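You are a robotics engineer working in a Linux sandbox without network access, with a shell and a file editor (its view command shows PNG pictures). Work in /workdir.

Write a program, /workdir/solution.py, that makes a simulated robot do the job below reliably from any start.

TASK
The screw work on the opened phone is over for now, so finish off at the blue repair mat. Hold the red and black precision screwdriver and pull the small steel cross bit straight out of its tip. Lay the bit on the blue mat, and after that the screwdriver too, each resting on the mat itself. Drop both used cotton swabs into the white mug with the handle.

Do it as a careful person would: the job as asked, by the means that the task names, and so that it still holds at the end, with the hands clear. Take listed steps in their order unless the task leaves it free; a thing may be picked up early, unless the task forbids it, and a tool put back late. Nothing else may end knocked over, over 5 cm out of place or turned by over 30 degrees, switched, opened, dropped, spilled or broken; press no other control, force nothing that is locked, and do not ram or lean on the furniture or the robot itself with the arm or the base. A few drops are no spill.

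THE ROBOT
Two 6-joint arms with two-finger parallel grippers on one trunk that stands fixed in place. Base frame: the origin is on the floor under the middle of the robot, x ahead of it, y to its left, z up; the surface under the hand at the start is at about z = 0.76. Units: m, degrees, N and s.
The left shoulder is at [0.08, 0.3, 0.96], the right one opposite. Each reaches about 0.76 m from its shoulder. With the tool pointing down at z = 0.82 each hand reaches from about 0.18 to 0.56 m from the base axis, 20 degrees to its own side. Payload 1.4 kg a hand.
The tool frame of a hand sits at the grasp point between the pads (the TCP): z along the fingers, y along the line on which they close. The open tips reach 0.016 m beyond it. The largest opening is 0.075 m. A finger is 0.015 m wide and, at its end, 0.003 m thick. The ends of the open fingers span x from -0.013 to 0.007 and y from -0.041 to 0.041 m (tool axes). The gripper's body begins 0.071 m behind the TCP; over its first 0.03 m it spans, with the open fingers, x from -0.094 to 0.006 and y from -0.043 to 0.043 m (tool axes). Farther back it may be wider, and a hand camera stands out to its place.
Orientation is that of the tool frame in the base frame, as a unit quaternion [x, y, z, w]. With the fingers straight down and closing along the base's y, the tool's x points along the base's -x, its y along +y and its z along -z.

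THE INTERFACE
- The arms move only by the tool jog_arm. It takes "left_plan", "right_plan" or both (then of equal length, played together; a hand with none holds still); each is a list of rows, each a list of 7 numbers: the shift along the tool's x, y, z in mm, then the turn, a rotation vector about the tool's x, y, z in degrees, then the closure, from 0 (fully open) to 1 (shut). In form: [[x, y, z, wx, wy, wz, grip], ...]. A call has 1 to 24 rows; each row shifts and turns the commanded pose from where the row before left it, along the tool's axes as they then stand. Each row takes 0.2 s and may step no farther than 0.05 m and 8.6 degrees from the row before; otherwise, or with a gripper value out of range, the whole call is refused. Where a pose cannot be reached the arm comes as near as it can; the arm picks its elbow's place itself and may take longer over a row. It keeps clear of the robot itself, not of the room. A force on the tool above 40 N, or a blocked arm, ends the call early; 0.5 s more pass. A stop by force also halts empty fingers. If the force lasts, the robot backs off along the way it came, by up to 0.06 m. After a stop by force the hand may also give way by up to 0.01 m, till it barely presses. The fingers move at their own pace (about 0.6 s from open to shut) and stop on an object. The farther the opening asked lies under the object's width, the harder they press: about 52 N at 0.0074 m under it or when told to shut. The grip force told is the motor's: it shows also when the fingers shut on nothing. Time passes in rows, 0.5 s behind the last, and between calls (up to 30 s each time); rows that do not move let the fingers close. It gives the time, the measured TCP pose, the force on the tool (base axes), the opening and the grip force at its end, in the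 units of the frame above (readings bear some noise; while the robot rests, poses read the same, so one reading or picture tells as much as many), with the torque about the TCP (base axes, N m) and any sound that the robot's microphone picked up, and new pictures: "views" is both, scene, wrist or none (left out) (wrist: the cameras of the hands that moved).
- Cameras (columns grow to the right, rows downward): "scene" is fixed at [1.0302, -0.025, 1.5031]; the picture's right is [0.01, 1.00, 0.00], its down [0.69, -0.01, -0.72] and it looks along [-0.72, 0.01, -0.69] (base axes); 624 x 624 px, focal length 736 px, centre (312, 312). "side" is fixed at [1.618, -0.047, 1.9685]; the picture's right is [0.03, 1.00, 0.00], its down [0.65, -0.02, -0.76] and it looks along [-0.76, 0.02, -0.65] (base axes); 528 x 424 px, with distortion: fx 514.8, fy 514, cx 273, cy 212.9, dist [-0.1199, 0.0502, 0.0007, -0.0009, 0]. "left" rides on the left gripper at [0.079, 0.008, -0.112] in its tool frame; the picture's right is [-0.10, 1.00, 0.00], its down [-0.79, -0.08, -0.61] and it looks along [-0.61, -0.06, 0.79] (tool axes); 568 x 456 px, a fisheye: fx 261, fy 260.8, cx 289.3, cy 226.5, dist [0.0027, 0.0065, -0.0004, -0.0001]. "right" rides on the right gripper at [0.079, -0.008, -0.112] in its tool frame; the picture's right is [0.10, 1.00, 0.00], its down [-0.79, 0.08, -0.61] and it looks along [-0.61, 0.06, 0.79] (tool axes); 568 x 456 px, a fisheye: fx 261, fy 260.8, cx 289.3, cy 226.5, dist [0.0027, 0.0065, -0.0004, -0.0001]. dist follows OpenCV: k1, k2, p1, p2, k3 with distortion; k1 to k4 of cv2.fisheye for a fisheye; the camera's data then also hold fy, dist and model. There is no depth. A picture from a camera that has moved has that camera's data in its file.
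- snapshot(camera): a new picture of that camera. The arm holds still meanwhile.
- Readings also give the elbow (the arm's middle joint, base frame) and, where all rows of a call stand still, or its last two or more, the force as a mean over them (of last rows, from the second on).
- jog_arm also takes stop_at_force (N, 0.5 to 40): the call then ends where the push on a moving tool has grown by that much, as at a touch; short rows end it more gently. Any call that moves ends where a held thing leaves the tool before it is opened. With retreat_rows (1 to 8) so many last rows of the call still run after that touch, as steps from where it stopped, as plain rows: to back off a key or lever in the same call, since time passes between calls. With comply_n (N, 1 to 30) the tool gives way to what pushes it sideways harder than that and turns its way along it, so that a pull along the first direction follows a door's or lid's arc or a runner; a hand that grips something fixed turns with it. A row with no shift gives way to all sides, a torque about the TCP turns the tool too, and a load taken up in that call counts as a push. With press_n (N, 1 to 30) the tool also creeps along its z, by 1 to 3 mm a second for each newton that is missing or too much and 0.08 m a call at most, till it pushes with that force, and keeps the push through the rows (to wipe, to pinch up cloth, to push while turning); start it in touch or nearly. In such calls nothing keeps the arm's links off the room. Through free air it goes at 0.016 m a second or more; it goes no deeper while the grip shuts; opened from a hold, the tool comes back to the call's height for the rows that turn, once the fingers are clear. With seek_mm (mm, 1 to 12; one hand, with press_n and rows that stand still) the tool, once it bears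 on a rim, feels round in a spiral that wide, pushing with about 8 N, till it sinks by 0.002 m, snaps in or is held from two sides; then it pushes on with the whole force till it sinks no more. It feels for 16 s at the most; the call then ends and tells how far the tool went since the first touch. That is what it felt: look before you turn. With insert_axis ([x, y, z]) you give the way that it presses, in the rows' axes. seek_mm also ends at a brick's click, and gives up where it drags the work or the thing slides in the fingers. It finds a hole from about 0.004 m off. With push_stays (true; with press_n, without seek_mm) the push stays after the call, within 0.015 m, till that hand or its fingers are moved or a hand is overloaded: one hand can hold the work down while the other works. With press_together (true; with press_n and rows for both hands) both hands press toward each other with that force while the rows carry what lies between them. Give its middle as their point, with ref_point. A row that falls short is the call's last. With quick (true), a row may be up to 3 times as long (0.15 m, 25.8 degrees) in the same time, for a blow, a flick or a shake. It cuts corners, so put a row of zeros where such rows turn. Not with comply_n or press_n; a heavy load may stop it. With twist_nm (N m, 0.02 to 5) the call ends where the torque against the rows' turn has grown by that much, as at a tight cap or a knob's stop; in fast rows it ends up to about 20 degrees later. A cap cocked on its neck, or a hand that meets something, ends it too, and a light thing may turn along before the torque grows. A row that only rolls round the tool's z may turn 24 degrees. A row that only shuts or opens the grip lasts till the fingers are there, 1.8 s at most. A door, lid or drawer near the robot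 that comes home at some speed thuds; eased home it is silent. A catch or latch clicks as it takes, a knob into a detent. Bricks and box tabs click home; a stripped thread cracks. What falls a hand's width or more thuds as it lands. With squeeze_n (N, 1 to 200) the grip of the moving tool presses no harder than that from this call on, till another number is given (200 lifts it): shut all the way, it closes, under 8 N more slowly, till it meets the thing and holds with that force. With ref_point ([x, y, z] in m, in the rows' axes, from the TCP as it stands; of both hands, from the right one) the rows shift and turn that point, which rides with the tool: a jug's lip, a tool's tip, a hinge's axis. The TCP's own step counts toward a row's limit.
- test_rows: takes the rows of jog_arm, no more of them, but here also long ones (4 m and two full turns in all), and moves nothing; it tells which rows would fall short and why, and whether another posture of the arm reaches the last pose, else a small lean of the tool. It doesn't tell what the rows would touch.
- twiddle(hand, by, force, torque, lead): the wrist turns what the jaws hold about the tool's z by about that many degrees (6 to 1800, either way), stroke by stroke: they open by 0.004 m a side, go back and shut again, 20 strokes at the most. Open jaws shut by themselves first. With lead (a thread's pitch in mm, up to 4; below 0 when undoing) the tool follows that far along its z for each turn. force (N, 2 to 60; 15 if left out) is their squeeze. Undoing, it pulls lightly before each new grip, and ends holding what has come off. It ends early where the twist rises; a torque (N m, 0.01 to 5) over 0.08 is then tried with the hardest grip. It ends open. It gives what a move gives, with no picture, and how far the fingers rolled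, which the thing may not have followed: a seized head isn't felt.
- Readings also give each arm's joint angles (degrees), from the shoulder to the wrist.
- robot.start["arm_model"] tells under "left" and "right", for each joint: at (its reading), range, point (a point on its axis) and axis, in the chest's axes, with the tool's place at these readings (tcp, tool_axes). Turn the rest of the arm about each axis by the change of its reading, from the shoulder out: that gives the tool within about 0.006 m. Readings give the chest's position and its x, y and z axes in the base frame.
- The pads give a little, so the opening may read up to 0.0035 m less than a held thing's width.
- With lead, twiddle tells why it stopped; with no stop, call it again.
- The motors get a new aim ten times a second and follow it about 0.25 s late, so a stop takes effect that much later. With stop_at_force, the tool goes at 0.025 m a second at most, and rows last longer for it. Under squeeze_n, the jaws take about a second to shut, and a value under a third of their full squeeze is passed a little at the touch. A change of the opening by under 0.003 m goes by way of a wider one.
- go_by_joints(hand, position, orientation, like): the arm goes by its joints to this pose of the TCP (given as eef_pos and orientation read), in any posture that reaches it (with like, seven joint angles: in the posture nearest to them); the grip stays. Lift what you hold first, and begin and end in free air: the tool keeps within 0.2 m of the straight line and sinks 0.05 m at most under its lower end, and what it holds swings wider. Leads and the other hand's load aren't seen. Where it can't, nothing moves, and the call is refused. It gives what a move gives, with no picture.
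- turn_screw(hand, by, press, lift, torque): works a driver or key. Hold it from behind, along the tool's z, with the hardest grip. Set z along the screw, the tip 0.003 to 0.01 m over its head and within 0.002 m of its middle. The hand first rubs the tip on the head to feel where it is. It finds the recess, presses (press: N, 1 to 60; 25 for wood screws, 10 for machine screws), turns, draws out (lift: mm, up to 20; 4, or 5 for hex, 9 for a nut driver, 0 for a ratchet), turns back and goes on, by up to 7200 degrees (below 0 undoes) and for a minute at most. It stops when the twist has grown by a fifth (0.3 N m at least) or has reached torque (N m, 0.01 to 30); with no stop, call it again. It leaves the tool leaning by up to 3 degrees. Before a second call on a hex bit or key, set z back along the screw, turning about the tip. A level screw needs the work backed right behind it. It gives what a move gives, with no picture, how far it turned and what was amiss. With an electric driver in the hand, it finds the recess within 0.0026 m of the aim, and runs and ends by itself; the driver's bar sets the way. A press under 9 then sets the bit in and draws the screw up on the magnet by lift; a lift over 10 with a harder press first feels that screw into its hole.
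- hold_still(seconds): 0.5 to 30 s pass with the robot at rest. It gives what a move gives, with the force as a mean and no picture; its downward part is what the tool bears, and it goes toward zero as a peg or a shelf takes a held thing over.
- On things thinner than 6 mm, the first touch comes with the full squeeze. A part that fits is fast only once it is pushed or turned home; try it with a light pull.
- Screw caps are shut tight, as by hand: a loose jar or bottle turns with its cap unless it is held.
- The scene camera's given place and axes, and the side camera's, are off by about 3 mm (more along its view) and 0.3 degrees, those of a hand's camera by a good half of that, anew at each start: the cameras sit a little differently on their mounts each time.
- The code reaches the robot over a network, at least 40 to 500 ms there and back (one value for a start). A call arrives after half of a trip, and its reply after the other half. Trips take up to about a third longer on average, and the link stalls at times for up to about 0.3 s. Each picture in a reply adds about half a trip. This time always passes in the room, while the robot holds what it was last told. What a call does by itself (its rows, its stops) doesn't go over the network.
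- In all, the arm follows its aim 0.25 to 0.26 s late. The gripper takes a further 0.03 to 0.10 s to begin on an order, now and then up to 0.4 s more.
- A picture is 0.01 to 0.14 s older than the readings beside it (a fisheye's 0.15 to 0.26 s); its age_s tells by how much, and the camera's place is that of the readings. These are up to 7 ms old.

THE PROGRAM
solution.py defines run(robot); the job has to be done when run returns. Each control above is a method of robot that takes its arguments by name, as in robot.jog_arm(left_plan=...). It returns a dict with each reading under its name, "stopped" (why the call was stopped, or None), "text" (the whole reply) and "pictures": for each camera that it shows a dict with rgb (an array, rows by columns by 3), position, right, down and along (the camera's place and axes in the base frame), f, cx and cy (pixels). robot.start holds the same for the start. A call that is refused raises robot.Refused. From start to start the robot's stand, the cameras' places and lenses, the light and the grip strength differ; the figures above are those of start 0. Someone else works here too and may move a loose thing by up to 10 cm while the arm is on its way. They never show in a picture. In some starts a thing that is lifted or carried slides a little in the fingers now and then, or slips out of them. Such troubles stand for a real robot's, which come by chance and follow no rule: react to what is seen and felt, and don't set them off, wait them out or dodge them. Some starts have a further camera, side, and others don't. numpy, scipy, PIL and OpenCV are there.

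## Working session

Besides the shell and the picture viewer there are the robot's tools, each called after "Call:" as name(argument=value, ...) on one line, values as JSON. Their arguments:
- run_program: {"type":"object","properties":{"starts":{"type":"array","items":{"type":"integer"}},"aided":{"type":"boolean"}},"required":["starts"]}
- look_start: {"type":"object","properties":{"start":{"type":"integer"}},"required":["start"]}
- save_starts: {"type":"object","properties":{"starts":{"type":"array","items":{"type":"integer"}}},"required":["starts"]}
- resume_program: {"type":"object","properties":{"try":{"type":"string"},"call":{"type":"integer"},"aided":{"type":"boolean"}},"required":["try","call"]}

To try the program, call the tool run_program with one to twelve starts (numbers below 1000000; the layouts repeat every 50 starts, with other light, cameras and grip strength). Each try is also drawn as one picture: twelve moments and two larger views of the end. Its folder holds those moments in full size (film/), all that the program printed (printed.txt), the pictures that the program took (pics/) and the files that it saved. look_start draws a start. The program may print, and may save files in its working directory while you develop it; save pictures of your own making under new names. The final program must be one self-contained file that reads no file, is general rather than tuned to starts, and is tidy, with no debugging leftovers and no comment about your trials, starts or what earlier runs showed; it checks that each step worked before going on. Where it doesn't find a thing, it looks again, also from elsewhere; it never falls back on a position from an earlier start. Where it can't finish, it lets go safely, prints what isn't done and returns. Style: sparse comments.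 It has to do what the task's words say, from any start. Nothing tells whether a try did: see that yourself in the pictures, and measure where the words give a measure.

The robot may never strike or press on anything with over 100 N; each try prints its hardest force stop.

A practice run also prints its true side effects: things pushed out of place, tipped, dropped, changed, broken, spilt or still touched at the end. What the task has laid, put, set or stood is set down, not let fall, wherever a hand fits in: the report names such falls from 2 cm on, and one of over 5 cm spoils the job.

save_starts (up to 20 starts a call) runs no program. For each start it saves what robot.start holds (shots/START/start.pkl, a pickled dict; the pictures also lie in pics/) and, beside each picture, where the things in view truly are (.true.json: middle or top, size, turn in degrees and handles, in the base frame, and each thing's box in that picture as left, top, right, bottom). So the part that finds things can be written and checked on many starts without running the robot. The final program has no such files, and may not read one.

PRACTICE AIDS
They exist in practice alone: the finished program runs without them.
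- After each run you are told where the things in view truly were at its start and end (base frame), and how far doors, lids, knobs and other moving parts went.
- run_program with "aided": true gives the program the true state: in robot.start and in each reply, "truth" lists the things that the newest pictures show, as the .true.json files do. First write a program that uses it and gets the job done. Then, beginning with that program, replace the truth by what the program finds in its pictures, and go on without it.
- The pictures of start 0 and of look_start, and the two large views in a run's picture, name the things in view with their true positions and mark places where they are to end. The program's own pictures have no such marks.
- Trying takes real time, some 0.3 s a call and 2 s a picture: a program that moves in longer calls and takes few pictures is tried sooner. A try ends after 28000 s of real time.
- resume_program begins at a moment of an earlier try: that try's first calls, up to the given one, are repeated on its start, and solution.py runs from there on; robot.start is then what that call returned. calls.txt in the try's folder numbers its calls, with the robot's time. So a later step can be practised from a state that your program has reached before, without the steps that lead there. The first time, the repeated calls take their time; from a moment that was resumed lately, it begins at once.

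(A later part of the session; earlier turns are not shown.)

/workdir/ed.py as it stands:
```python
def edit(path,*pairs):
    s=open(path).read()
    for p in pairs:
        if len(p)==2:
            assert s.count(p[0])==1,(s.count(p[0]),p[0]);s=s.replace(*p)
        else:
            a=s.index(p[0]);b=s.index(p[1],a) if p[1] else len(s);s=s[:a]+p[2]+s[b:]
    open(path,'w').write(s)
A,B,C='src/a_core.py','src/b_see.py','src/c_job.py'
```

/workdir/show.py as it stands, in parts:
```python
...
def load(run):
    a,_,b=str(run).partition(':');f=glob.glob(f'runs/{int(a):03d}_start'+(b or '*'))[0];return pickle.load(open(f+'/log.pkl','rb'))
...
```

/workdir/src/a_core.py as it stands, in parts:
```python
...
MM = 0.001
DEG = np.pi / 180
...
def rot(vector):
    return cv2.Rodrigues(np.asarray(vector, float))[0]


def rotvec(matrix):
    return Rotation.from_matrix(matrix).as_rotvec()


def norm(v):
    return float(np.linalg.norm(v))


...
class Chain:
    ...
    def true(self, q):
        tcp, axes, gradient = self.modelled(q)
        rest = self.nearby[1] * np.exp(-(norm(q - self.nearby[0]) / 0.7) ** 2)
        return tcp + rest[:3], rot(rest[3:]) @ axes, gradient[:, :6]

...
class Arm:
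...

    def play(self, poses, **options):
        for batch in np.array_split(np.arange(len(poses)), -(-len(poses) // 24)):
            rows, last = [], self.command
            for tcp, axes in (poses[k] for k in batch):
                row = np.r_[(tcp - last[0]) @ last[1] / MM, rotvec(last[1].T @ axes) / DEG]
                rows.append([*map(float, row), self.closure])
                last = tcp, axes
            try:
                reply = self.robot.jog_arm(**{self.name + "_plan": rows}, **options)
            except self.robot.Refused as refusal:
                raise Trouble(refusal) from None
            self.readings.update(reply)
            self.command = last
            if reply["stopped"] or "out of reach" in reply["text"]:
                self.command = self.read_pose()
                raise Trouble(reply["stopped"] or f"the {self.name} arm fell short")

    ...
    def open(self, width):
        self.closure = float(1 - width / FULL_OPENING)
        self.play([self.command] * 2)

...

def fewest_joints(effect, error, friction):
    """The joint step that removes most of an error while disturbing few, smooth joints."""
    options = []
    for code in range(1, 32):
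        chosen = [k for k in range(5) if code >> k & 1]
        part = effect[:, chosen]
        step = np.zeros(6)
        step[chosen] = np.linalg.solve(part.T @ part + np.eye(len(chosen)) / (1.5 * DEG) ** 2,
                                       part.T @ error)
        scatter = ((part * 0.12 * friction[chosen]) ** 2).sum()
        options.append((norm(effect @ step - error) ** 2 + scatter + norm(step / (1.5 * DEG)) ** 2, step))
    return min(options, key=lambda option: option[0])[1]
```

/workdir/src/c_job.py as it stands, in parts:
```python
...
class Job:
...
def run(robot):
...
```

Call:
run_program(starts=[200,201,202,203,204,205,206,207,208,209], aided=false)

```text
start 200: the program ran to its end; ended at 243 s after 130 calls; force stops 0; side effects: none; picture: runs/028_start200/film.png
truly, at the start (base frame, m): precision screwdriver middle [0.277, -0.216, 0.772], turned 10.0 degrees; silicone repair mat middle [0.418, 0.028, 0.763], turned -90.0 degrees; used cotton swab middle [0.459, 0.037, 0.765], turned -69.0 degrees; mug middle [0.658, 0.004, 0.808], turned -90.0 degrees; used cotton swab middle [0.42, 0.099, 0.765], turned 147.0 degrees; pry pick middle [0.36, 0.348, 0.855], turned -80.0 degrees; foam pad case lid middle [0.378, 0.345, 0.851], turned to -0.0 degrees (shut 0.0, open 170.0); black foam pad middle [0.378, 0.345, 0.837], turned -109.0 degrees; foam pad case middle [0.378, 0.345, 0.84], turned -109.0 degrees; pry pick case lid middle [0.382, 0.361, 0.873], turned to -0.0 degrees (shut 0.0, open 170.0); plastic spacer frame middle [0.395, 0.338, 0.857], turned -100.0 degrees; pry pick case middle [0.382, 0.361, 0.862], turned -109.0 degrees; pry pick middle [0.365, 0.387, 0.855], turned 60.0 degrees; multimeter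 box lid middle [0.348, 0.389, 0.83], turned to -0.0 degrees (shut 0.0, open 150.0); black extension lead middle [0.451, -0.278, 0.765]; pry pick middle [0.412, 0.389, 0.855], turned -10.0 degrees
truly, at the end (base frame, m): precision screwdriver middle [0.397, -0.114, 0.771], turned 104.0 degrees; silicone repair mat middle [0.418, 0.028, 0.763], turned -90.0 degrees; mug middle [0.658, 0.004, 0.808], turned -90.0 degrees; pry pick middle [0.36, 0.348, 0.855], turned -80.0 degrees; pry pick case lid middle [0.382, 0.361, 0.873], turned to -0.0 degrees (shut 0.0, open 170.0); foam pad case lid middle [0.378, 0.345, 0.851], turned to -0.0 degrees (shut 0.0, open 170.0); pry pick case middle [0.382, 0.361, 0.862], turned -109.0 degrees; plastic spacer frame middle [0.395, 0.338, 0.857], turned -100.0 degrees; pry pick middle [0.365, 0.387, 0.855], turned 60.0 degrees; black foam pad middle [0.378, 0.345, 0.837], turned -109.0 degrees; foam pad case middle [0.378, 0.345, 0.84], turned -109.0 degrees; multimeter box lid middle [0.348, 0.389, 0.83], turned to -0.0 degrees (shut 0.0, open 150.0); pry pick middle [0.412, 0.389, 0.855], turned -10.0 degrees; black extension lead middle [0.451, -0.278, 0.765]; multimeter box middle [0.348, 0.389, 0.794], turned -88.0 degrees; wrapper scrap middle [0.439, -0.4, 0.791], turned -131.0 degrees
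truly, parts that move: foam pad case lid turns from 0 (shut) to 170 (open) degrees: -0 at the start, -0 to -0 on the way, -0 at the end; pry pick case lid turns from 0 (shut) to 170 (open) degrees: -0 at the start, -0 to -0 on the way, -0 at the end; multimeter box lid turns from 0 (shut) to 150 (open) degrees: -0 at the start, -0 to -0 on the way, -0 at the end; tweezer leaf turns from 3 (shut) to 0 (open) degrees: 3.2 at the start, 3.2 to 3.2 on the way, 3.2 at the end; screwdriver swivel cap turns from 0 (shut) to 360 (open) degrees: 0 at the start, -0.6 to 0.2 on the way, -0.6 at the end; battery plug turns from 0 (shut) to 80 (open) degrees: -0 at the start, -0 to -0 on the way, -0 at the end; new battery plug turns from 0 (shut) to 80 (open) degrees: 80 at the start, 80 to 80 on the way, 80 at the end
The job is done.

start 201: the program ran to its end; ended at 212 s after 136 calls; force stops 0; side effects: none; picture: runs/028_start201/film.png
truly, at the start (base frame, m): precision screwdriver middle [0.327, -0.166, 0.772], turned 10.0 degrees; silicone repair mat middle [0.468, 0.078, 0.763], turned -90.0 degrees; used cotton swab middle [0.509, 0.087, 0.765], turned -69.0 degrees; mug middle [0.708, 0.054, 0.808], turned -90.0 degrees; used cotton swab middle [0.47, 0.149, 0.765], turned 147.0 degrees; pry pick middle [0.41, 0.398, 0.855], turned -80.0 degrees; plastic spacer frame middle [0.445, 0.388, 0.857], turned -100.0 degrees; foam pad case lid middle [0.428, 0.395, 0.851], turned to -0.0 degrees (shut 0.0, open 170.0); black foam pad middle [0.428, 0.395, 0.837], turned -109.0 degrees; foam pad case middle [0.428, 0.395, 0.84], turned -109.0 degrees; pry pick case lid middle [0.432, 0.411, 0.873], turned to -0.0 degrees (shut 0.0,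 open 170.0); pry pick case middle [0.432, 0.411, 0.862], turned -109.0 degrees; thin black cable middle [0.373, -0.25, 0.763]; cracker middle [0.471, -0.365, 0.789], turned -133.0 degrees; cracker middle [0.47, -0.362, 0.784], turned -129.0 degrees; pry pick middle [0.415, 0.437, 0.855], turned 60.0 degrees
truly, at the end (base frame, m): precision screwdriver middle [0.441, -0.074, 0.771], turned 95.0 degrees; silicone repair mat middle [0.468, 0.078, 0.763], turned -90.0 degrees; mug middle [0.708, 0.054, 0.808], turned -90.0 degrees; plastic spacer frame middle [0.445, 0.388, 0.857], turned -100.0 degrees; pry pick middle [0.41, 0.398, 0.855], turned -80.0 degrees; pry pick case lid middle [0.432, 0.411, 0.873], turned to -0.0 degrees (shut 0.0, open 170.0); foam pad case lid middle [0.428, 0.395, 0.851], turned to -0.0 degrees (shut 0.0, open 170.0); pry pick case middle [0.432, 0.411, 0.862], turned -109.0 degrees; black foam pad middle [0.428, 0.395, 0.837], turned -109.0 degrees; foam pad case middle [0.428, 0.395, 0.84], turned -109.0 degrees; pry pick middle [0.415, 0.437, 0.855], turned 60.0 degrees; pry pick middle [0.462, 0.439, 0.855], turned -10.0 degrees; multimeter box lid middle [0.398, 0.439, 0.83], turned to -0.0 degrees (shut 0.0, open 150.0); cracker middle [0.471, -0.365, 0.789], turned -133.0 degrees; wrapper scrap middle [0.489, -0.35, 0.791], turned -131.0 degrees; cracker middle [0.47, -0.362, 0.784], turned -129.0 degrees
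truly, parts that move: foam pad case lid turns from 0 (shut) to 170 (open) degrees: -0 at the start, -0 to -0 on the way, -0 at the end; pry pick case lid turns from 0 (shut) to 170 (open) degrees: -0 at the start, -0 to -0 on the way, -0 at the end; multimeter box lid turns from 0 (shut) to 150 (open) degrees: -0 at the start, -0 to -0 on the way, -0 at the end; tweezer leaf turns from 3 (shut) to 0 (open) degrees: 3.2 at the start, 3.2 to 3.2 on the way, 3.2 at the end; screwdriver swivel cap turns from 0 (shut) to 360 (open) degrees: 0 at the start, 0 to 3.1 on the way, 0.5 at the end; battery plug turns from 0 (shut) to 80 (open) degrees: -0 at the start, -0 to -0 on the way, -0 at the end; new battery plug turns from 0 (shut) to 80 (open) degrees: 80 at the start, 80 to 80 on the way, 80 at the end
The job is done.

start 202: the program ran to its end; ended at 213 s after 136 calls; force stops 0; side effects: none; picture: runs/028_start202/film.png
truly, at the start (base frame, m): precision screwdriver middle [0.227, -0.216, 0.772], turned 10.0 degrees; silicone repair mat middle [0.368, 0.028, 0.763], turned -90.0 degrees; used cotton swab middle [0.409, 0.037, 0.765], turned -69.0 degrees; mug middle [0.608, 0.004, 0.808], turned -90.0 degrees; used cotton swab middle [0.37, 0.099, 0.765], turned 147.0 degrees; plastic spacer frame middle [0.345, 0.338, 0.857], turned -100.0 degrees; foam pad case lid middle [0.328, 0.345, 0.851], turned to -0.0 degrees (shut 0.0, open 170.0); pry pick case lid middle [0.332, 0.361, 0.873], turned to -0.0 degrees (shut 0.0, open 170.0); pry pick case middle [0.332, 0.361, 0.862], turned -109.0 degrees; solder paste box middle [0.437, 0.351, 0.815], turned -81.0 degrees; pry pick middle [0.362, 0.389, 0.855], turned -10.0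 degrees; black foam pad middle [0.328, 0.345, 0.837], turned -109.0 degrees; foam pad case middle [0.328, 0.345, 0.84], turned -109.0 degrees; pry pick middle [0.31, 0.348, 0.855], turned -80.0 degrees; pry pick middle [0.315, 0.387, 0.855], turned 60.0 degrees; black extension lead middle [0.401, -0.278, 0.765]
truly, at the end (base frame, m): precision screwdriver middle [0.348, -0.127, 0.771], turned 95.0 degrees; silicone repair mat middle [0.368, 0.028, 0.763], turned -90.0 degrees; used cotton swab middle [0.615, 0.011, 0.798], turned -31.0 degrees; mug middle [0.608, 0.004, 0.808], turned -90.0 degrees; used cotton swab middle [0.607, 0.019, 0.788], turned 162.0 degrees; plastic spacer frame middle [0.345, 0.338, 0.857], turned -100.0 degrees; pry pick case lid middle [0.332, 0.361, 0.873], turned to -0.0 degrees (shut 0.0, open 170.0); pry pick case middle [0.332, 0.361, 0.862], turned -109.0 degrees; foam pad case lid middle [0.328, 0.345, 0.851], turned to -0.0 degrees (shut 0.0, open 170.0); pry pick middle [0.362, 0.389, 0.855], turned -10.0 degrees; pry pick middle [0.31, 0.348, 0.855], turned -80.0 degrees; black foam pad middle [0.328, 0.345, 0.837], turned -109.0 degrees; foam pad case middle [0.328, 0.345, 0.84], turned -109.0 degrees; pry pick middle [0.315, 0.387, 0.855], turned 60.0 degrees; solder paste box middle [0.437, 0.351, 0.815], turned -81.0 degrees; multimeter box lid middle [0.298, 0.389, 0.83], turned to -0.0 degrees (shut 0.0, open 150.0)
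truly, parts that move: foam pad case lid turns from 0 (shut) to 170 (open) degrees: -0 at the start, -0 to -0 on the way, -0 at the end; pry pick case lid turns from 0 (shut) to 170 (open) degrees: -0 at the start, -0 to -0 on the way, -0 at the end; multimeter box lid turns from 0 (shut) to 150 (open) degrees: -0 at the start, -0 to -0 on the way, -0 at the end; tweezer leaf turns from 3 (shut) to 0 (open) degrees: 3.2 at the start, 3.2 to 3.2 on the way, 3.2 at the end; screwdriver swivel cap turns from 0 (shut) to 360 (open) degrees: 0 at the start, 0 to 0.6 on the way, 0.6 at the end; battery plug turns from 0 (shut) to 80 (open) degrees: -0 at the start, -0 to -0 on the way, -0 at the end; new battery plug turns from 0 (shut) to 80 (open) degrees: 80 at the start, 80 to 80 on the way, 80 at the end
The job is done.

start 203: the program ran to its end; ended at 256 s after 160 calls; force stops 0; side effects: none; picture: runs/028_start203/film.png
truly, at the start (base frame, m): precision screwdriver middle [0.227, -0.166, 0.772], turned 10.0 degrees; silicone repair mat middle [0.368, 0.078, 0.763], turned -90.0 degrees; used cotton swab middle [0.409, 0.087, 0.765], turned -69.0 degrees; mug middle [0.608, 0.054, 0.808], turned -90.0 degrees; used cotton swab middle [0.37, 0.149, 0.765], turned 147.0 degrees; wrapper scrap middle [0.389, -0.35, 0.791], turned -131.0 degrees; plastic spacer frame middle [0.345, 0.388, 0.857], turned -100.0 degrees; cracker middle [0.371, -0.365, 0.789], turned -133.0 degrees; cracker middle [0.37, -0.362, 0.784], turned -129.0 degrees; cracker middle [0.37, -0.36, 0.78], turned -131.0 degrees; foam pad case lid middle [0.328, 0.395, 0.851], turned to -0.0 degrees (shut 0.0, open 170.0); cracker middle [0.369, -0.357,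 0.775], turned -134.0 degrees; cracker middle [0.369, -0.355, 0.771], turned -131.0 degrees; black foam pad middle [0.328, 0.395, 0.837], turned -109.0 degrees; scouring pad middle [0.449, 0.295, 0.77]; foam pad case middle [0.328, 0.395, 0.84], turned -109.0 degrees
truly, at the end (base frame, m): precision screwdriver middle [0.34, -0.079, 0.771], turned 91.0 degrees; silicone repair mat middle [0.368, 0.078, 0.763], turned -90.0 degrees; mug middle [0.608, 0.054, 0.808], turned -90.0 degrees; plastic spacer frame middle [0.345, 0.388, 0.857], turned -100.0 degrees; pry pick case lid middle [0.332, 0.411, 0.873], turned to -0.0 degrees (shut 0.0, open 170.0); foam pad case lid middle [0.328, 0.395, 0.851], turned to -0.0 degrees (shut 0.0, open 170.0); pry pick case middle [0.332, 0.411, 0.862], turned -109.0 degrees; pry pick middle [0.31, 0.398, 0.855], turned -80.0 degrees; black foam pad middle [0.328, 0.395, 0.837], turned -109.0 degrees; foam pad case middle [0.328, 0.395, 0.84], turned -109.0 degrees; wrapper scrap middle [0.389, -0.35, 0.791], turned -131.0 degrees; pry pick middle [0.362, 0.439, 0.855], turned -10.0 degrees; cracker middle [0.371, -0.365, 0.789], turned -133.0 degrees; solder paste box middle [0.437, 0.401, 0.815], turned -81.0 degrees; cracker middle [0.37, -0.362, 0.784], turned -129.0 degrees; cracker middle [0.37, -0.36, 0.78], turned -131.0 degrees
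truly, parts that move: foam pad case lid turns from 0 (shut) to 170 (open) degrees: -0 at the start, -0 to -0 on the way, -0 at the end; pry pick case lid turns from 0 (shut) to 170 (open) degrees: -0 at the start, -0 to -0 on the way, -0 at the end; tweezer leaf turns from 3 (shut) to 0 (open) degrees: 3.2 at the start, 3.2 to 3.2 on the way, 3.2 at the end; screwdriver swivel cap turns from 0 (shut) to 360 (open) degrees: 0 at the start, 0 to 1.9 on the way, 0.2 at the end; battery plug turns from 0 (shut) to 80 (open) degrees: -0 at the start, -0 to -0 on the way, -0 at the end; new battery plug turns from 0 (shut) to 80 (open) degrees: 80 at the start, 80 to 80 on the way, 80 at the end
drop_swabs: it is no longer where it was seen
drop_swabs: the fingers did not get it alone
The job is done.

start 204: the program ran to its end; ended at 216 s after 130 calls; force stops 0; side effects: none; picture: runs/028_start204/film.png
truly, at the start (base frame, m): precision screwdriver middle [0.277, -0.166, 0.772], turned 10.0 degrees; silicone repair mat middle [0.418, 0.078, 0.763], turned -90.0 degrees; used cotton swab middle [0.459, 0.087, 0.765], turned -69.0 degrees; mug middle [0.658, 0.054, 0.808], turned -90.0 degrees; used cotton swab middle [0.42, 0.149, 0.765], turned 147.0 degrees; pry pick middle [0.36, 0.398, 0.855], turned -80.0 degrees; wrapper scrap middle [0.439, -0.35, 0.791], turned -131.0 degrees; cracker middle [0.421, -0.365, 0.789], turned -133.0 degrees; cracker middle [0.42, -0.362, 0.784], turned -129.0 degrees; foam pad case lid middle [0.378, 0.395, 0.851], turned to -0.0 degrees (shut 0.0, open 170.0); cracker middle [0.42, -0.36, 0.78], turned -131.0 degrees; cracker middle [0.419, -0.357, 0.775], turned -134.0 degrees; plastic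 spacer frame middle [0.395, 0.388, 0.857], turned -100.0 degrees; black foam pad middle [0.378, 0.395, 0.837], turned -109.0 degrees; foam pad case middle [0.378, 0.395, 0.84], turned -109.0 degrees; cracker middle [0.419, -0.355, 0.771], turned -131.0 degrees
truly, at the end (base frame, m): precision screwdriver middle [0.395, -0.076, 0.771], turned 87.0 degrees; silicone repair mat middle [0.418, 0.078, 0.763], turned -90.0 degrees; used cotton swab middle [0.666, 0.066, 0.798], turned -26.0 degrees; mug middle [0.658, 0.054, 0.808], turned -90.0 degrees; used cotton swab middle [0.653, 0.07, 0.795], turned 163.0 degrees; pry pick middle [0.36, 0.398, 0.855], turned -80.0 degrees; foam pad case lid middle [0.378, 0.395, 0.851], turned to -0.0 degrees (shut 0.0, open 170.0); pry pick case lid middle [0.382, 0.411, 0.873], turned to -0.0 degrees (shut 0.0, open 170.0); plastic spacer frame middle [0.395, 0.388, 0.857], turned -100.0 degrees; pry pick case middle [0.382, 0.411, 0.862], turned -109.0 degrees; black foam pad middle [0.378, 0.395, 0.837], turned -109.0 degrees; foam pad case middle [0.378, 0.395, 0.84], turned -109.0 degrees; wrapper scrap middle [0.439, -0.35, 0.791], turned -131.0 degrees; cracker middle [0.421, -0.365, 0.789], turned -133.0 degrees; cracker middle [0.42, -0.362, 0.784], turned -129.0 degrees; pry pick middle [0.365, 0.437, 0.855], turned 60.0 degrees
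truly, parts that move: foam pad case lid turns from 0 (shut) to 170 (open) degrees: -0 at the start, -0 to -0 on the way, -0 at the end; pry pick case lid turns from 0 (shut) to 170 (open) degrees: -0 at the start, -0 to -0 on the way, -0 at the end; tweezer leaf turns from 3 (shut) to 0 (open) degrees: 3.2 at the start, 3.2 to 3.2 on the way, 3.2 at the end; screwdriver swivel cap turns from 0 (shut) to 360 (open) degrees: 0 at the start, -1.8 to 0 on the way, -0.2 at the end; battery plug turns from 0 (shut) to 80 (open) degrees: -0 at the start, -0 to -0 on the way, -0 at the end; new battery plug turns from 0 (shut) to 80 (open) degrees: 80 at the start, 80 to 80 on the way, 80 at the end; multimeter box lid turns from 0 (shut) to 150 (open) degrees: -0 at the start, -0 to -0 on the way, -0 at the end
The job is done.

start 205: the program ran to its end; ended at 228 s after 143 calls; force stops 0; side effects: none; picture: runs/028_start205/film.png
truly, at the start (base frame, m): precision screwdriver middle [0.277, -0.216, 0.772], turned 10.0 degrees; silicone repair mat middle [0.418, 0.028, 0.763], turned -90.0 degrees; used cotton swab middle [0.459, 0.037, 0.765], turned -69.0 degrees; mug middle [0.658, 0.004, 0.808], turned -90.0 degrees; used cotton swab middle [0.42, 0.099, 0.765], turned 147.0 degrees; pry pick middle [0.36, 0.348, 0.855], turned -80.0 degrees; foam pad case lid middle [0.378, 0.345, 0.851], turned to -0.0 degrees (shut 0.0, open 170.0); black foam pad middle [0.378, 0.345, 0.837], turned -109.0 degrees; pry pick case lid middle [0.382, 0.361, 0.873], turned to -0.0 degrees (shut 0.0, open 170.0); foam pad case middle [0.378, 0.345, 0.84], turned -109.0 degrees; plastic spacer frame middle [0.395, 0.338, 0.857], turned -100.0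 degrees; pry pick case middle [0.382, 0.361, 0.862], turned -109.0 degrees; pry pick middle [0.365, 0.387, 0.855], turned 60.0 degrees; multimeter box lid middle [0.348, 0.389, 0.83], turned to -0.0 degrees (shut 0.0, open 150.0); black extension lead middle [0.451, -0.278, 0.765]; multimeter box middle [0.348, 0.389, 0.794], turned -88.0 degrees
truly, at the end (base frame, m): precision screwdriver middle [0.397, -0.119, 0.771], turned 102.0 degrees; silicone repair mat middle [0.418, 0.028, 0.763], turned -90.0 degrees; used cotton swab middle [0.671, 0.014, 0.801], turned -30.0 degrees; mug middle [0.658, 0.004, 0.808], turned -90.0 degrees; pry pick middle [0.36, 0.348, 0.855], turned -80.0 degrees; pry pick case lid middle [0.382, 0.361, 0.873], turned to -0.0 degrees (shut 0.0, open 170.0); foam pad case lid middle [0.378, 0.345, 0.851], turned to -0.0 degrees (shut 0.0, open 170.0); pry pick case middle [0.382, 0.361, 0.862], turned -109.0 degrees; plastic spacer frame middle [0.395, 0.338, 0.857], turned -100.0 degrees; pry pick middle [0.365, 0.387, 0.855], turned 60.0 degrees; black foam pad middle [0.378, 0.345, 0.837], turned -109.0 degrees; foam pad case middle [0.378, 0.345, 0.84], turned -109.0 degrees; multimeter box lid middle [0.348, 0.389, 0.83], turned to -0.0 degrees (shut 0.0, open 150.0); black extension lead middle [0.451, -0.278, 0.765]; multimeter box middle [0.348, 0.389, 0.794], turned -88.0 degrees; wrapper scrap middle [0.439, -0.4, 0.791], turned -131.0 degrees
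truly, parts that move: foam pad case lid turns from 0 (shut) to 170 (open) degrees: -0 at the start, -0 to -0 on the way, -0 at the end; pry pick case lid turns from 0 (shut) to 170 (open) degrees: -0 at the start, -0 to -0 on the way, -0 at the end; multimeter box lid turns from 0 (shut) to 150 (open) degrees: -0 at the start, -0 to -0 on the way, -0 at the end; tweezer leaf turns from 3 (shut) to 0 (open) degrees: 3.2 at the start, 3.2 to 3.2 on the way, 3.2 at the end; screwdriver swivel cap turns from 0 (shut) to 360 (open) degrees: 0 at the start, -1 to 0.4 on the way, 0.4 at the end; battery plug turns from 0 (shut) to 80 (open) degrees: -0 at the start, -0 to -0 on the way, -0 at the end; new battery plug turns from 0 (shut) to 80 (open) degrees: 80 at the start, 80 to 80 on the way, 80 at the end
drop_swabs: it is no longer where it was seen
The job is done.

start 206: the program ran to its end; ended at 127 s after 104 calls; force stops 0; side effects: none; picture: runs/028_start206/film.png
truly, at the start (base frame, m): precision screwdriver middle [0.327, -0.166, 0.772], turned 10.0 degrees; silicone repair mat middle [0.468, 0.078, 0.763], turned -90.0 degrees; used cotton swab middle [0.509, 0.087, 0.765], turned -69.0 degrees; mug middle [0.708, 0.054, 0.808], turned -90.0 degrees; used cotton swab middle [0.47, 0.149, 0.765], turned 147.0 degrees; pry pick middle [0.41, 0.398, 0.855], turned -80.0 degrees; plastic spacer frame middle [0.445, 0.388, 0.857], turned -100.0 degrees; foam pad case lid middle [0.428, 0.395, 0.851], turned to -0.0 degrees (shut 0.0, open 170.0); black foam pad middle [0.428, 0.395, 0.837], turned -109.0 degrees; foam pad case middle [0.428, 0.395, 0.84], turned -109.0 degrees; pry pick case lid middle [0.432, 0.411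, 0.873], turned to -0.0 degrees (shut 0.0, open 170.0); pry pick case middle [0.432, 0.411, 0.862], turned -109.0 degrees; thin black cable middle [0.373, -0.25, 0.763]; cracker middle [0.471, -0.365, 0.789], turned -133.0 degrees; cracker middle [0.47, -0.362, 0.784], turned -129.0 degrees; cracker middle [0.47, -0.36, 0.78], turned -131.0 degrees
truly, at the end (base frame, m): precision screwdriver middle [0.438, -0.075, 0.771], turned 96.0 degrees; silicone repair mat middle [0.468, 0.078, 0.763], turned -90.0 degrees; used cotton swab middle [0.509, 0.087, 0.765], turned -69.0 degrees; mug middle [0.708, 0.054, 0.808], turned -90.0 degrees; used cotton swab middle [0.47, 0.149, 0.765], turned 147.0 degrees; screwdriver swivel cap middle [0.505, -0.066, 0.772], turned to -0.9 degrees (shut 0.0, open 360.0); cross bit middle [0.471, -0.021, 0.765], turned 90.0 degrees; tweezer leaf middle [0.39, -0.039, 0.767], turned to 3.2 degrees (shut 3.0, open 0.0); bent tweezers middle [0.395, -0.031, 0.763], turned 41.0 degrees; flex bracket middle [0.436, 0.038, 0.77], turned -90.0 degrees; screen flex cable middle [0.393, 0.028, 0.77], turned -90.0 degrees; plastic spacer frame middle [0.445, 0.388, 0.857], turned -100.0 degrees; opened phone middle [0.407, 0.047, 0.767], turned -90.0 degrees; pry pick middle [0.41, 0.398, 0.855], turned -80.0 degrees; foam pad case lid middle [0.428, 0.395, 0.851], turned to -0.0 degrees (shut 0.0, open 170.0); pry pick case lid middle [0.432, 0.411, 0.873], turned to -0.0 degrees (shut 0.0, open 170.0)
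truly, parts that move: foam pad case lid turns from 0 (shut) to 170 (open) degrees: -0 at the start, -0 to -0 on the way, -0 at the end; pry pick case lid turns from 0 (shut) to 170 (open) degrees: -0 at the start, -0 to -0 on the way, -0 at the end; tweezer leaf turns from 3 (shut) to 0 (open) degrees: 3.2 at the start, 3.2 to 3.2 on the way, 3.2 at the end; screwdriver swivel cap turns from 0 (shut) to 360 (open) degrees: 0 at the start, -2.6 to 0 on the way, -0.9 at the end
drop_swabs: row 4 steps farther than a row can; nothing moved
drop_swabs: row 4 steps farther than a row can; nothing moved
drop_swabs: row 4 steps farther than a row can; nothing moved
drop_swabs: row 4 steps farther than a row can; nothing moved
drop_swabs: row 4 steps farther than a row can; nothing moved
drop_swabs: row 4 steps farther than a row can; nothing moved
drop_swabs: row 4 steps farther than a row can; nothing moved
drop_swabs: row 4 steps farther than a row can; nothing moved
drop_swabs: row 4 steps farther than a row can; nothing moved
drop_swabs: row 4 steps farther than a row can; nothing moved
Not done: drop both swabs

start 207: the program ran to its end; ended at 222 s after 136 calls; force stops 0; side effects: none; picture: runs/028_start207/film.png
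truly, at the start (base frame, m): precision screwdriver middle [0.227, -0.216, 0.772], turned 10.0 degrees; silicone repair mat middle [0.368, 0.028, 0.763], turned -90.0 degrees; used cotton swab middle [0.409, 0.037, 0.765], turned -69.0 degrees; mug middle [0.608, 0.004, 0.808], turned -90.0 degrees; used cotton swab middle [0.37, 0.099, 0.765], turned 147.0 degrees; plastic spacer frame middle [0.345, 0.338, 0.857], turned -100.0 degrees; foam pad case lid middle [0.328, 0.345, 0.851], turned to -0.0 degrees (shut 0.0, open 170.0); pry pick case lid middle [0.332, 0.361, 0.873], turned to -0.0 degrees (shut 0.0, open 170.0); pry pick case middle [0.332, 0.361, 0.862], turned -109.0 degrees; solder paste box middle [0.437, 0.351, 0.815], turned -81.0 degrees; black foam pad middle [0.328, 0.345, 0.837], turned -109.0 degrees; foam pad case middle [0.328, 0.345, 0.84], turned -109.0 degrees; pry pick middle [0.362, 0.389, 0.855], turned -10.0 degrees; pry pick middle [0.31, 0.348, 0.855], turned -80.0 degrees; pry pick middle [0.315, 0.387, 0.855], turned 60.0 degrees; black extension lead middle [0.401, -0.278, 0.765]
truly, at the end (base frame, m): precision screwdriver middle [0.343, -0.125, 0.771], turned 89.0 degrees; silicone repair mat middle [0.368, 0.028, 0.763], turned -90.0 degrees; mug middle [0.608, 0.004, 0.808], turned -90.0 degrees; used cotton swab middle [0.612, 0.014, 0.8], turned 154.0 degrees; plastic spacer frame middle [0.345, 0.338, 0.857], turned -100.0 degrees; pry pick case lid middle [0.332, 0.361, 0.873], turned to -0.0 degrees (shut 0.0, open 170.0); foam pad case lid middle [0.328, 0.345, 0.851], turned to -0.0 degrees (shut 0.0, open 170.0); pry pick case middle [0.332, 0.361, 0.862], turned -109.0 degrees; pry pick middle [0.362,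 0.389, 0.855], turned -10.0 degrees; pry pick middle [0.31, 0.348, 0.855], turned -80.0 degrees; black foam pad middle [0.328, 0.345, 0.837], turned -109.0 degrees; foam pad case middle [0.328, 0.345, 0.84], turned -109.0 degrees; pry pick middle [0.315, 0.387, 0.855], turned 60.0 degrees; solder paste box middle [0.437, 0.351, 0.815], turned -81.0 degrees; multimeter box lid middle [0.298, 0.389, 0.83], turned to -0.0 degrees (shut 0.0, open 150.0); black extension lead middle [0.401, -0.278, 0.765]
truly, parts that move: foam pad case lid turns from 0 (shut) to 170 (open) degrees: -0 at the start, -0 to -0 on the way, -0 at the end; pry pick case lid turns from 0 (shut) to 170 (open) degrees: -0 at the start, -0 to -0 on the way, -0 at the end; multimeter box lid turns from 0 (shut) to 150 (open) degrees: -0 at the start, -0 to -0 on the way, -0 at the end; tweezer leaf turns from 3 (shut) to 0 (open) degrees: 3.2 at the start, 3.2 to 3.2 on the way, 3.2 at the end; screwdriver swivel cap turns from 0 (shut) to 360 (open) degrees: 0 at the start, -3 to 0 on the way, -0.8 at the end; battery plug turns from 0 (shut) to 80 (open) degrees: -0 at the start, -0 to -0 on the way, -0 at the end; new battery plug turns from 0 (shut) to 80 (open) degrees: 80 at the start, 80 to 80 on the way, 80 at the end
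The job is done.

start 208: the program ran to its end; ended at 219 s after 130 calls; force stops 0; side effects: none; picture: runs/028_start208/film.png
truly, at the start (base frame, m): precision screwdriver middle [0.227, -0.166, 0.772], turned 10.0 degrees; silicone repair mat middle [0.368, 0.078, 0.763], turned -90.0 degrees; used cotton swab middle [0.409, 0.087, 0.765], turned -69.0 degrees; mug middle [0.608, 0.054, 0.808], turned -90.0 degrees; used cotton swab middle [0.37, 0.149, 0.765], turned 147.0 degrees; plastic spacer frame middle [0.345, 0.388, 0.857], turned -100.0 degrees; wrapper scrap middle [0.389, -0.35, 0.791], turned -131.0 degrees; cracker middle [0.371, -0.365, 0.789], turned -133.0 degrees; cracker middle [0.37, -0.362, 0.784], turned -129.0 degrees; foam pad case lid middle [0.328, 0.395, 0.851], turned to -0.0 degrees (shut 0.0, open 170.0); cracker middle [0.37, -0.36, 0.78], turned -131.0 degrees; scouring pad middle [0.449, 0.295, 0.77]; cracker middle [0.369, -0.357, 0.775], turned -134.0 degrees; black foam pad middle [0.328, 0.395, 0.837], turned -109.0 degrees; foam pad case middle [0.328, 0.395, 0.84], turned -109.0 degrees; cracker middle [0.369, -0.355, 0.771], turned -131.0 degrees
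truly, at the end (base frame, m): precision screwdriver middle [0.347, -0.067, 0.771], turned 101.0 degrees; silicone repair mat middle [0.368, 0.078, 0.763], turned -90.0 degrees; mug middle [0.608, 0.054, 0.808], turned -90.0 degrees; plastic spacer frame middle [0.345, 0.388, 0.857], turned -100.0 degrees; pry pick case lid middle [0.332, 0.411, 0.873], turned to -0.0 degrees (shut 0.0, open 170.0); wrapper scrap middle [0.389, -0.35, 0.791], turned -131.0 degrees; foam pad case lid middle [0.328, 0.395, 0.851], turned to -0.0 degrees (shut 0.0, open 170.0); pry pick case middle [0.332, 0.411, 0.862], turned -109.0 degrees; solder paste box middle [0.437, 0.401, 0.815], turned -81.0 degrees; cracker middle [0.371, -0.365, 0.789], turned -133.0 degrees; black foam pad middle [0.328, 0.395, 0.837], turned -109.0 degrees; foam pad case middle [0.328, 0.395, 0.84], turned -109.0 degrees; pry pick middle [0.31, 0.398, 0.855], turned -80.0 degrees; cracker middle [0.37, -0.362, 0.784], turned -129.0 degrees; pry pick middle [0.362, 0.439, 0.855], turned -10.0 degrees; cracker middle [0.37, -0.36, 0.78], turned -131.0 degrees
truly, parts that move: foam pad case lid turns from 0 (shut) to 170 (open) degrees: -0 at the start, -0 to -0 on the way, -0 at the end; pry pick case lid turns from 0 (shut) to 170 (open) degrees: -0 at the start, -0 to -0 on the way, -0 at the end; tweezer leaf turns from 3 (shut) to 0 (open) degrees: 3.2 at the start, 3.2 to 3.2 on the way, 3.2 at the end; screwdriver swivel cap turns from 0 (shut) to 360 (open) degrees: 0 at the start, 0 to 1.5 on the way, 1.5 at the end; battery plug turns from 0 (shut) to 80 (open) degrees: -0 at the start, -0 to -0 on the way, -0 at the end; new battery plug turns from 0 (shut) to 80 (open) degrees: 80 at the start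, 80 to 80 on the way, 80 at the end
The job is done.

start 209: the program ran to its end; ended at 221 s after 131 calls; force stops 0; side effects: none; picture: runs/028_start209/film.png
truly, at the start (base frame, m): precision screwdriver middle [0.277, -0.166, 0.772], turned 10.0 degrees; silicone repair mat middle [0.418, 0.078, 0.763], turned -90.0 degrees; used cotton swab middle [0.459, 0.087, 0.765], turned -69.0 degrees; mug middle [0.658, 0.054, 0.808], turned -90.0 degrees; used cotton swab middle [0.42, 0.149, 0.765], turned 147.0 degrees; pry pick middle [0.36, 0.398, 0.855], turned -80.0 degrees; wrapper scrap middle [0.439, -0.35, 0.791], turned -131.0 degrees; cracker middle [0.421, -0.365, 0.789], turned -133.0 degrees; cracker middle [0.42, -0.362, 0.784], turned -129.0 degrees; cracker middle [0.42, -0.36, 0.78], turned -131.0 degrees; foam pad case lid middle [0.378, 0.395, 0.851], turned to -0.0 degrees (shut 0.0, open 170.0); cracker middle [0.419, -0.357, 0.775], turned -134.0 degrees; cracker middle [0.419, -0.355, 0.771], turned -131.0 degrees; plastic spacer frame middle [0.395, 0.388, 0.857], turned -100.0 degrees; black foam pad middle [0.378, 0.395, 0.837], turned -109.0 degrees; foam pad case middle [0.378, 0.395, 0.84], turned -109.0 degrees
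truly, at the end (base frame, m): precision screwdriver middle [0.396, -0.075, 0.771], turned 96.0 degrees; silicone repair mat middle [0.418, 0.078, 0.763], turned -90.0 degrees; used cotton swab middle [0.672, 0.066, 0.801], turned -26.0 degrees; mug middle [0.658, 0.054, 0.808], turned -90.0 degrees; used cotton swab middle [0.664, 0.068, 0.801], turned 161.0 degrees; pry pick middle [0.36, 0.398, 0.855], turned -80.0 degrees; plastic spacer frame middle [0.395, 0.388, 0.857], turned -100.0 degrees; foam pad case lid middle [0.378, 0.395, 0.851], turned to -0.0 degrees (shut 0.0, open 170.0); pry pick case lid middle [0.382, 0.411, 0.873], turned to -0.0 degrees (shut 0.0, open 170.0); pry pick case middle [0.382, 0.411, 0.862], turned -109.0 degrees; black foam pad middle [0.378, 0.395, 0.837], turned -109.0 degrees; foam pad case middle [0.378, 0.395, 0.84], turned -109.0 degrees; wrapper scrap middle [0.439, -0.35, 0.791], turned -131.0 degrees; cracker middle [0.421, -0.365, 0.789], turned -133.0 degrees; pry pick middle [0.365, 0.437, 0.855], turned 60.0 degrees; cracker middle [0.42, -0.362, 0.784], turned -129.0 degrees
truly, parts that move: foam pad case lid turns from 0 (shut) to 170 (open) degrees: -0 at the start, -0 to -0 on the way, -0 at the end; pry pick case lid turns from 0 (shut) to 170 (open) degrees: -0 at the start, -0 to -0 on the way, -0 at the end; tweezer leaf turns from 3 (shut) to 0 (open) degrees: 3.2 at the start, 3.2 to 3.2 on the way, 3.2 at the end; screwdriver swivel cap turns from 0 (shut) to 360 (open) degrees: 0 at the start, 0 to 0.8 on the way, 0.3 at the end; battery plug turns from 0 (shut) to 80 (open) degrees: -0 at the start, -0 to -0 on the way, -0 at the end; new battery plug turns from 0 (shut) to 80 (open) degrees: 80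 at the start, 80 to 80 on the way, 80 at the end; multimeter box lid turns from 0 (shut) to 150 (open) degrees: -0 at the start, -0 to -0 on the way, -0 at the end
The job is done.
```

```bash
cd /workdir && tail -32 runs/028_start206/dbg.txt | cut -c1-200; echo; grep -n -B8 -A14 "FAIL" runs/028_start203/dbg.txt | cut -c1-170; echo; grep -n -B8 -A12 "FAIL" runs/028_start205/dbg.txt | cut -c1-170
```

```text
[56] look left ok jump (0.6 0.5 0.4) 0.1 mount (0.5 -0.3 -0.7) 2
[56] FIND_BIT Rod((3.1 -99.0 5.0) h0 s0 L31)
[56] LAY_BIT None
[57] move left (-8.2 -100.7 96.0) err (-2.3 0.6 -4.6) F12 q [40 54 54 57 99 39] t 82.1
[58] move left (-20.0 135.0 96.0) err (1.3 -0.4 0.2) F1 q [ 13  26 101  35  89   2] t 85.8
[59] look left ok jump (-0.4 -1.1 0.6) 0.1 mount (0.5 -0.3 -0.7) 2
[60] look right ok jump (0.3 -0.7 -1.0) 0.8 mount (-0.6 -0.9 -0.4) 2
[60] SEE_HELD_SCREWDRIVER Rod((71.5 -233.0 30.4) h165 s1 L0) True
[63] move right (-14.8 -152.3 42.3) err (0.5 -1.8 0.2) F3 q [29 55 64 57 90 20] t 91.5
[64] look right ok jump (-0.6 -0.8 -0.2) 0.2 mount (-0.6 -0.9 -0.4) 2
[65] move right (-14.8 -152.3 26.3) err (-1.1 -0.1 -0.9) F7 q [29 57 65 55 90 20] t 93.7
[65] settle right (-1.2 -0.0 -0.9) -> (-1.2 -0.0 -0.9) 0
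[66] move right (-14.8 -152.3 19.3) err (-0.3 0.8 2.2) F6 q [29 57 64 55 90 20] t 95.5
[69] move right (-14.7 -151.6 35.3) err (0.2 -0.8 -1.7) F4 q [29 56 63 57 90 20] t 100
[70] move right (-14.5 -152.4 75.3) err (-0.7 -0.3 -2.5) F6 q [29 54 59 64 90 20] t 101.8
[70] LAY Rod((-28.3 -153.2 12.5) h-173 s0 L0)
[71] look right ok jump (-0.6 1.1 0.2) 0.2 mount (-0.6 -0.9 -0.4) 2
[71] LAY_SCREWDRIVER None
[71] FAIL move row 4 steps farther than a row can; nothing moved
[73] FAIL move row 4 steps farther than a row can; nothing moved
[75] FAIL move row 4 steps farther than a row can; nothing moved
[77] FAIL move row 4 steps farther than a row can; nothing moved
[79] FAIL move row 4 steps farther than a row can; nothing moved
[81] FAIL move row 4 steps farther than a row can; nothing moved
[83] FAIL move row 4 steps farther than a row can; nothing moved
[85] FAIL move row 4 steps farther than a row can; nothing moved
[87] FAIL move row 4 steps farther than a row can; nothing moved
[89] FAIL move row 4 steps farther than a row can; nothing moved
[92] move left (-20.1 133.6 185.5) err (-0.8 -0.3 1.4) F1 q [13 21 86 55 89  2] t 124.2
[93] move left (-68.4 209.2 185.5) err (1.4 0.8 0.5) F2 q [ 1 23 85 70 89  1] t 126.6
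[93] FAIL move row 4 steps farther than a row can; nothing moved
[93] CPU 10.3

88-[73] FIND_SWAB Rod((41.4 7.6 5.0) h-69 s0 L75)
89-[74] move left (43.2 3.0 136.6) err (0.2 -0.0 0.6) F2 q [ 35  45  61  77  90 -31] t 114.6
90-[75] move left (43.2 3.0 69.2) err (-0.7 -0.4 -2.7) F2 q [ 35  48  71  64  90 -32] t 116.8
91-[76] look left ok jump (-1.1 -0.9 -0.0) 0.8 mount (0.6 0.5 -0.3) 7
92-[76] TRACK_THIN Rod((40.7 9.0 5.0) h-69 s0 L75)
93-[77] move left (42.5 4.3 37.6) err (-1.3 0.5 -1.9) F6 q [ 33  46  82  51  87 -34] t 119
94-[78] look left ok jump (0.4 -0.5 0.9) 0.2 mount (0.8 0.6 -0.6) 9
95-[78] TRACK_THIN None
96:[78] FAIL take it is no longer where it was seen
97-[80] move left (41.1 5.8 76.4) err (-0.3 0.7 -0.6) F6 q [ 33  42  79  58  87 -34] t 122.5
98-[82] move right (-50.0 -210.0 186.0) err (0.9 -0.5 -0.2) F3 q [ 34   3 108  52  90   0] t 125
99-[83] move left (40.8 6.7 136.0) err (0.3 1.0 -1.1) F3 q [ 33  40  70  70  87 -34] t 127.2
100-[84] move left (20.0 110.0 136.0) err (-0.1 -0.4 0.6) F3 q [ 18  16 104  48  90   1] t 130.4
101-[85] look left ok jump (-0.1 0.4 0.3) 0.2 mount (0.7 0.6 -0.5) 10
102-[85] FIND_SWAB Rod((45.4 -36.7 5.0) h-68 s0 L73)
103-[86] move left (55.2 -61.6 136.9) err (-1.0 -0.2 3.8) F9 q [ 39  51  47  78  88 -27] t 135.4
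104-[87] move left (55.2 -61.6 72.9) err (-0.6 0.4 -0.8) F2 q [ 39  56  55  68  87 -27] t 137.6
105-[88] look left ok jump (-0.4 -0.6 -0.2) 0.5 mount (0.9 0.7 -0.8) 12
106-[88] TRACK_THIN Rod((45.0 -35.8 5.0) h-68 s0 L77)
107-[89] move left (54.9 -60.7 40.9) err (-0.7 -0.1 -0.3) F2 q [ 39  57  61  61  87 -28] t 139.8
108-[90] look left ok jump (-0.1 0.5 -0.1) 0.1 mount (0.9 0.7 -0.8) 12
109-[90] TRACK_THIN Rod((45.1 -35.8 5.0) h-69 s0 L77)
110-[91] move left (54.9 -60.7 25.9) err (0.2 0.8 0.8) F1 q [ 39  58  62  58  87 -28] t 142.3
111-[91] settle left (-0.6 -0.4 0.9) -> (-0.6 -0.4 0.9) 0
112-[92] move left (54.9 -60.7 16.9) err (1.6 -0.5 3.5) F1 q [ 39  58  63  57  87 -28] t 144.3
113-[93] SHUT left 0 4.5
114:[94] FAIL take the fingers did not get it alone
115-[96] move left (55.6 -59.7 61.8) err (0.4 0.4 -0.2) F4 q [ 39  55  59  64  87 -28] t 150.2
116-[98] move right (-50.0 -210.0 186.0) err (-0.3 -0.2 0.0) F1 q [ 34   3 108  52  90   0] t 152.8
117-[99] move left (56.1 -59.4 136.0) err (-1.5 0.9 -1.9) F10 q [ 39  52  47  78  87 -28] t 155.1
118-[100] move left (20.0 110.0 136.0) err (0.1 -0.5 1.3) F1 q [ 18  16 104  47  89   1] t 158.3
119-[101] look left ok jump (0.7 0.4 0.4) 0.3 mount (0.9 0.7 -0.8) 13
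120-[101] FIND_SWAB Rod((45.6 -37.2 5.0) h-68 s0 L73)
121-[102] move left (47.4 -41.8 137.6) err (0.3 -1.0 1.4) F3 q [ 39  52  47  82  90 -28] t 163.4
122-[103] move left (47.4 -41.8 69.2) err (-0.8 0.7 -0.0) F4 q [ 38  55  57  70  90 -27] t 165.6
123-[104] look left ok jump (-0.6 -0.8 -0.5) 0.2 mount (0.9 0.7 -0.8) 14
124-[104] TRACK_THIN Rod((44.8 -35.3 5.0) h-68 s0 L76)
125-[105] move left (46.7 -40.0 37.2) err (-1.5 1.3 -2.2) F5 q [ 38  57  62  64  90 -28] t 167.8
126-[106] look left ok jump (1.1 0.3 -0.2) 0.1 mount (0.9 0.7 -0.8) 15
127-[106] TRACK_THIN Rod((45.1 -35.8 5.0) h-68 s0 L76)
128-[107] move left (35.2 -10.6 37.2) err (0.1 -0.8 -1.7) F1 q [ 36  50  74  58  90 -30] t 170.1

85-[71] move left (-22.1 135.4 136.0) err (0.4 -0.4 1.5) F3 q [ 22  16 104  43  88  -3] t 108.8
86-[72] move left (20.0 110.0 136.0) err (-0.5 0.7 0.6) F3 q [23 27 89 47 88 -3] t 110.8
87-[73] look left ok jump (-0.2 -0.4 0.2) 0.1 mount (-0.1 1.0 -1.3) 6
88-[73] FIND_SWAB Rod((41.5 6.8 5.0) h-69 s0 L75)
89-[74] move left (43.3 2.1 136.8) err (-1.3 1.3 1.4) F7 q [ 37  51  48  70  89 -34] t 115.6
90-[75] move left (43.3 2.1 69.2) err (-0.5 0.1 1.4) F5 q [ 37  60  47  68  88 -34] t 117.8
91-[76] look left ok jump (-1.0 -1.2 -0.1) 0.6 mount (-0.1 1.0 -1.3) 6
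92-[76] TRACK_THIN None
93:[76] FAIL take it is no longer where it was seen
94-[79] move right (-50.0 -210.0 186.0) err (1.3 0.7 2.4) F5 q [ 21   9 102  54  91   2] t 121.9
95-[80] move left (40.6 1.5 136.0) err (-0.3 0.4 -4.4) F4 q [ 37  53  47  71  88 -34] t 123.9
96-[81] move left (20.0 110.0 136.0) err (-1.7 -0.1 0.3) F4 q [23 27 90 47 88 -3] t 127
97-[82] look left ok jump (-0.1 -1.4 0.9) 0.2 mount (-0.1 0.9 -1.3) 7
98-[82] FIND_SWAB Rod((42.3 -23.9 5.0) h-69 s0 L73)
99-[83] move left (44.1 -28.6 137.1) err (-0.2 1.3 1.9) F6 q [ 38  51  48  66  86 -32] t 131.9
100-[84] move left (44.1 -28.6 69.6) err (0.1 0.2 1.6) F1 q [ 39  60  47  64  86 -32] t 134.1
101-[85] look left ok jump (-0.6 -0.8 -0.0) 0.5 mount (-0.2 0.9 -1.1) 8
102-[85] TRACK_THIN Rod((41.8 -22.5 5.0) h-69 s0 L77)
103-[86] move left (43.6 -27.2 37.6) err (-0.9 2.2 -4.6) F9 q [ 38  64  47  61  85 -33] t 136.5
104-[87] look left ok jump (-0.5 0.2 -0.3) 0.2 mount (-0.2 0.8 -1.0) 9
105-[87] TRACK_THIN Rod((41.7 -22.0 5.0) h-69 s0 L76)
```

```bash
cd /workdir && cat > replay.py <<'E'
import sys;sys.path[:0]=['.']
from show import load
import numpy as np, types
np.set_printoptions(precision=1,suppress=True,linewidth=200)
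def module(src='src'):
    S=types.ModuleType('S');sys.modules['S']=S
    exec(''.join(open(f'{src}/{f}').read() for f in('a_core.py','b_see.py','c_job.py')),vars(S));return S
class End(BaseException):pass
class Fake:
    class Refused(Exception):pass
    def __init__(s,run,stop):
        s.log,_=load(run);s.start=s.log[0][2];s.i=0;s.stop=stop
    def __getattr__(s,n):
        def f(**k):
            s.i+=1
            if s.i>s.stop: s.last=(n,k);raise End
            assert s.log[s.i][0]==n,(s.i,n)
            return s.log[s.i][2]
        return f
def upto(S,run,stop):
    r=Fake(run,stop);J=[]
    old=S.Job.__init__
    def init(s,*a): old(s,*a);J.append(s)
    S.Job.__init__=init
    try:S.run(r)
    except End:pass
    S.Job.__init__=old
    return J[0],r
E
python3 - <<'E'
from replay import *
S=module()
old=S.Arm.follow;P=[]
def f(s,path,learn):P[:]=path;old(s,path,learn)
S.Arm.follow=f
job,r=upto(S,'28:206',71)
print(np.array(r.last[1]['right_plan']));print(np.array(P)/S.DEG)
print(np.array([job.right.chain.true(q)[0]*1000 for q in P]))
print(job.right.chain.low/S.DEG,job.right.chain.high/S.DEG)
E
```

```text
[[ -4.5  -1.6 -23.9   0.1  -1.    2.2   0.7]
 [ -1.    0.4 -28.3   0.3   0.    2.9   0.7]
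 [ -0.9   0.3 -28.3  -0.   -0.6   3.    0.7]
 [ 19.   -9.3 -25.6   4.    2.2  14.7   0.7]
 [ -2.6   5.7 -11.   -2.8  -1.    0.9   0.7]
 [ -0.3   0.2  -2.8  -0.3  -0.2   0.2   0.7]
 [  0.    0.    0.    0.    0.    0.    0.7]
 [  0.9  -0.5   6.8   1.1   0.2  -0.8   0.7]]
[[28.8 53.7 59.2 63.5 89.7 19.7]
 [28.8 53.1 57.1 66.3 89.8 21.1]
 [28.6 52.4 51.9 72.4 90.1 23.9]
 [28.4 51.5 47.  77.6 90.3 26.7]
 [28.1 47.9 47.  84.  92.3 41.2]
 [27.9 46.4 47.  84.  91.9 41.8]
 [27.9 46.1 47.  84.  91.8 41.9]]
[[451.2 -62.6 833. ]
 [451.2 -62.6 847.1]
 [451.2 -62.6 875.4]
 [451.1 -62.7 903.6]
 [435.4 -70.6 933. ]
 [436.1 -70.2 943.7]
 [436.2 -70.2 946.4]]
[-144.  -84.   47.  -84.    6. -114.] [169. 114. 171.  84. 174. 114.]
```

```bash
cd /workdir && python3 - <<'E'
from ed import *
edit(A,('''    def play(self, poses, **options):
''','''    def play(self, poses, **options):
        poses = list(short_steps(self.command, poses))
'''),
('''def fewest_joints(''','''def short_steps(last, poses):
    """These poses, with more between them wherever a step is too long for one row."""
    for tcp, axes in poses:
        shift, turn = tcp - last[0], rotvec(last[1].T @ axes)
        count = int(max(norm(shift) / (48 * MM), norm(turn) / (8.4 * DEG))) + 1
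        for share in np.arange(1, count + 1) / count:
            yield last[0] + share * shift, last[1] @ rot(share * turn)
        last = tcp, axes


def fewest_joints('''))
E
python3 - <<'E'
from replay import *
S=module()
job,r=upto(S,'28:206',71)
print(np.array(r.last[1]['right_plan']))
E
python3 show.py 28:203 76,78,85,90,106 3 0.8
```

```text
[[ -4.5  -1.6 -23.9   0.1  -1.    2.2   0.7]
 [ -1.    0.4 -28.3   0.3   0.    2.9   0.7]
 [ -0.9   0.3 -28.3  -0.   -0.6   3.    0.7]
 [  9.5  -4.7 -12.8   2.    1.1   7.3   0.7]
 [  9.1  -6.3 -12.4   2.    1.1   7.3   0.7]
 [ -2.6   5.7 -11.   -2.8  -1.    0.9   0.7]
 [ -0.3   0.2  -2.8  -0.3  -0.2   0.2   0.7]
 [  0.    0.    0.   -0.    0.   -0.    0.7]
 [  0.9  -0.5   6.8   1.1   0.2  -0.8   0.7]]
```

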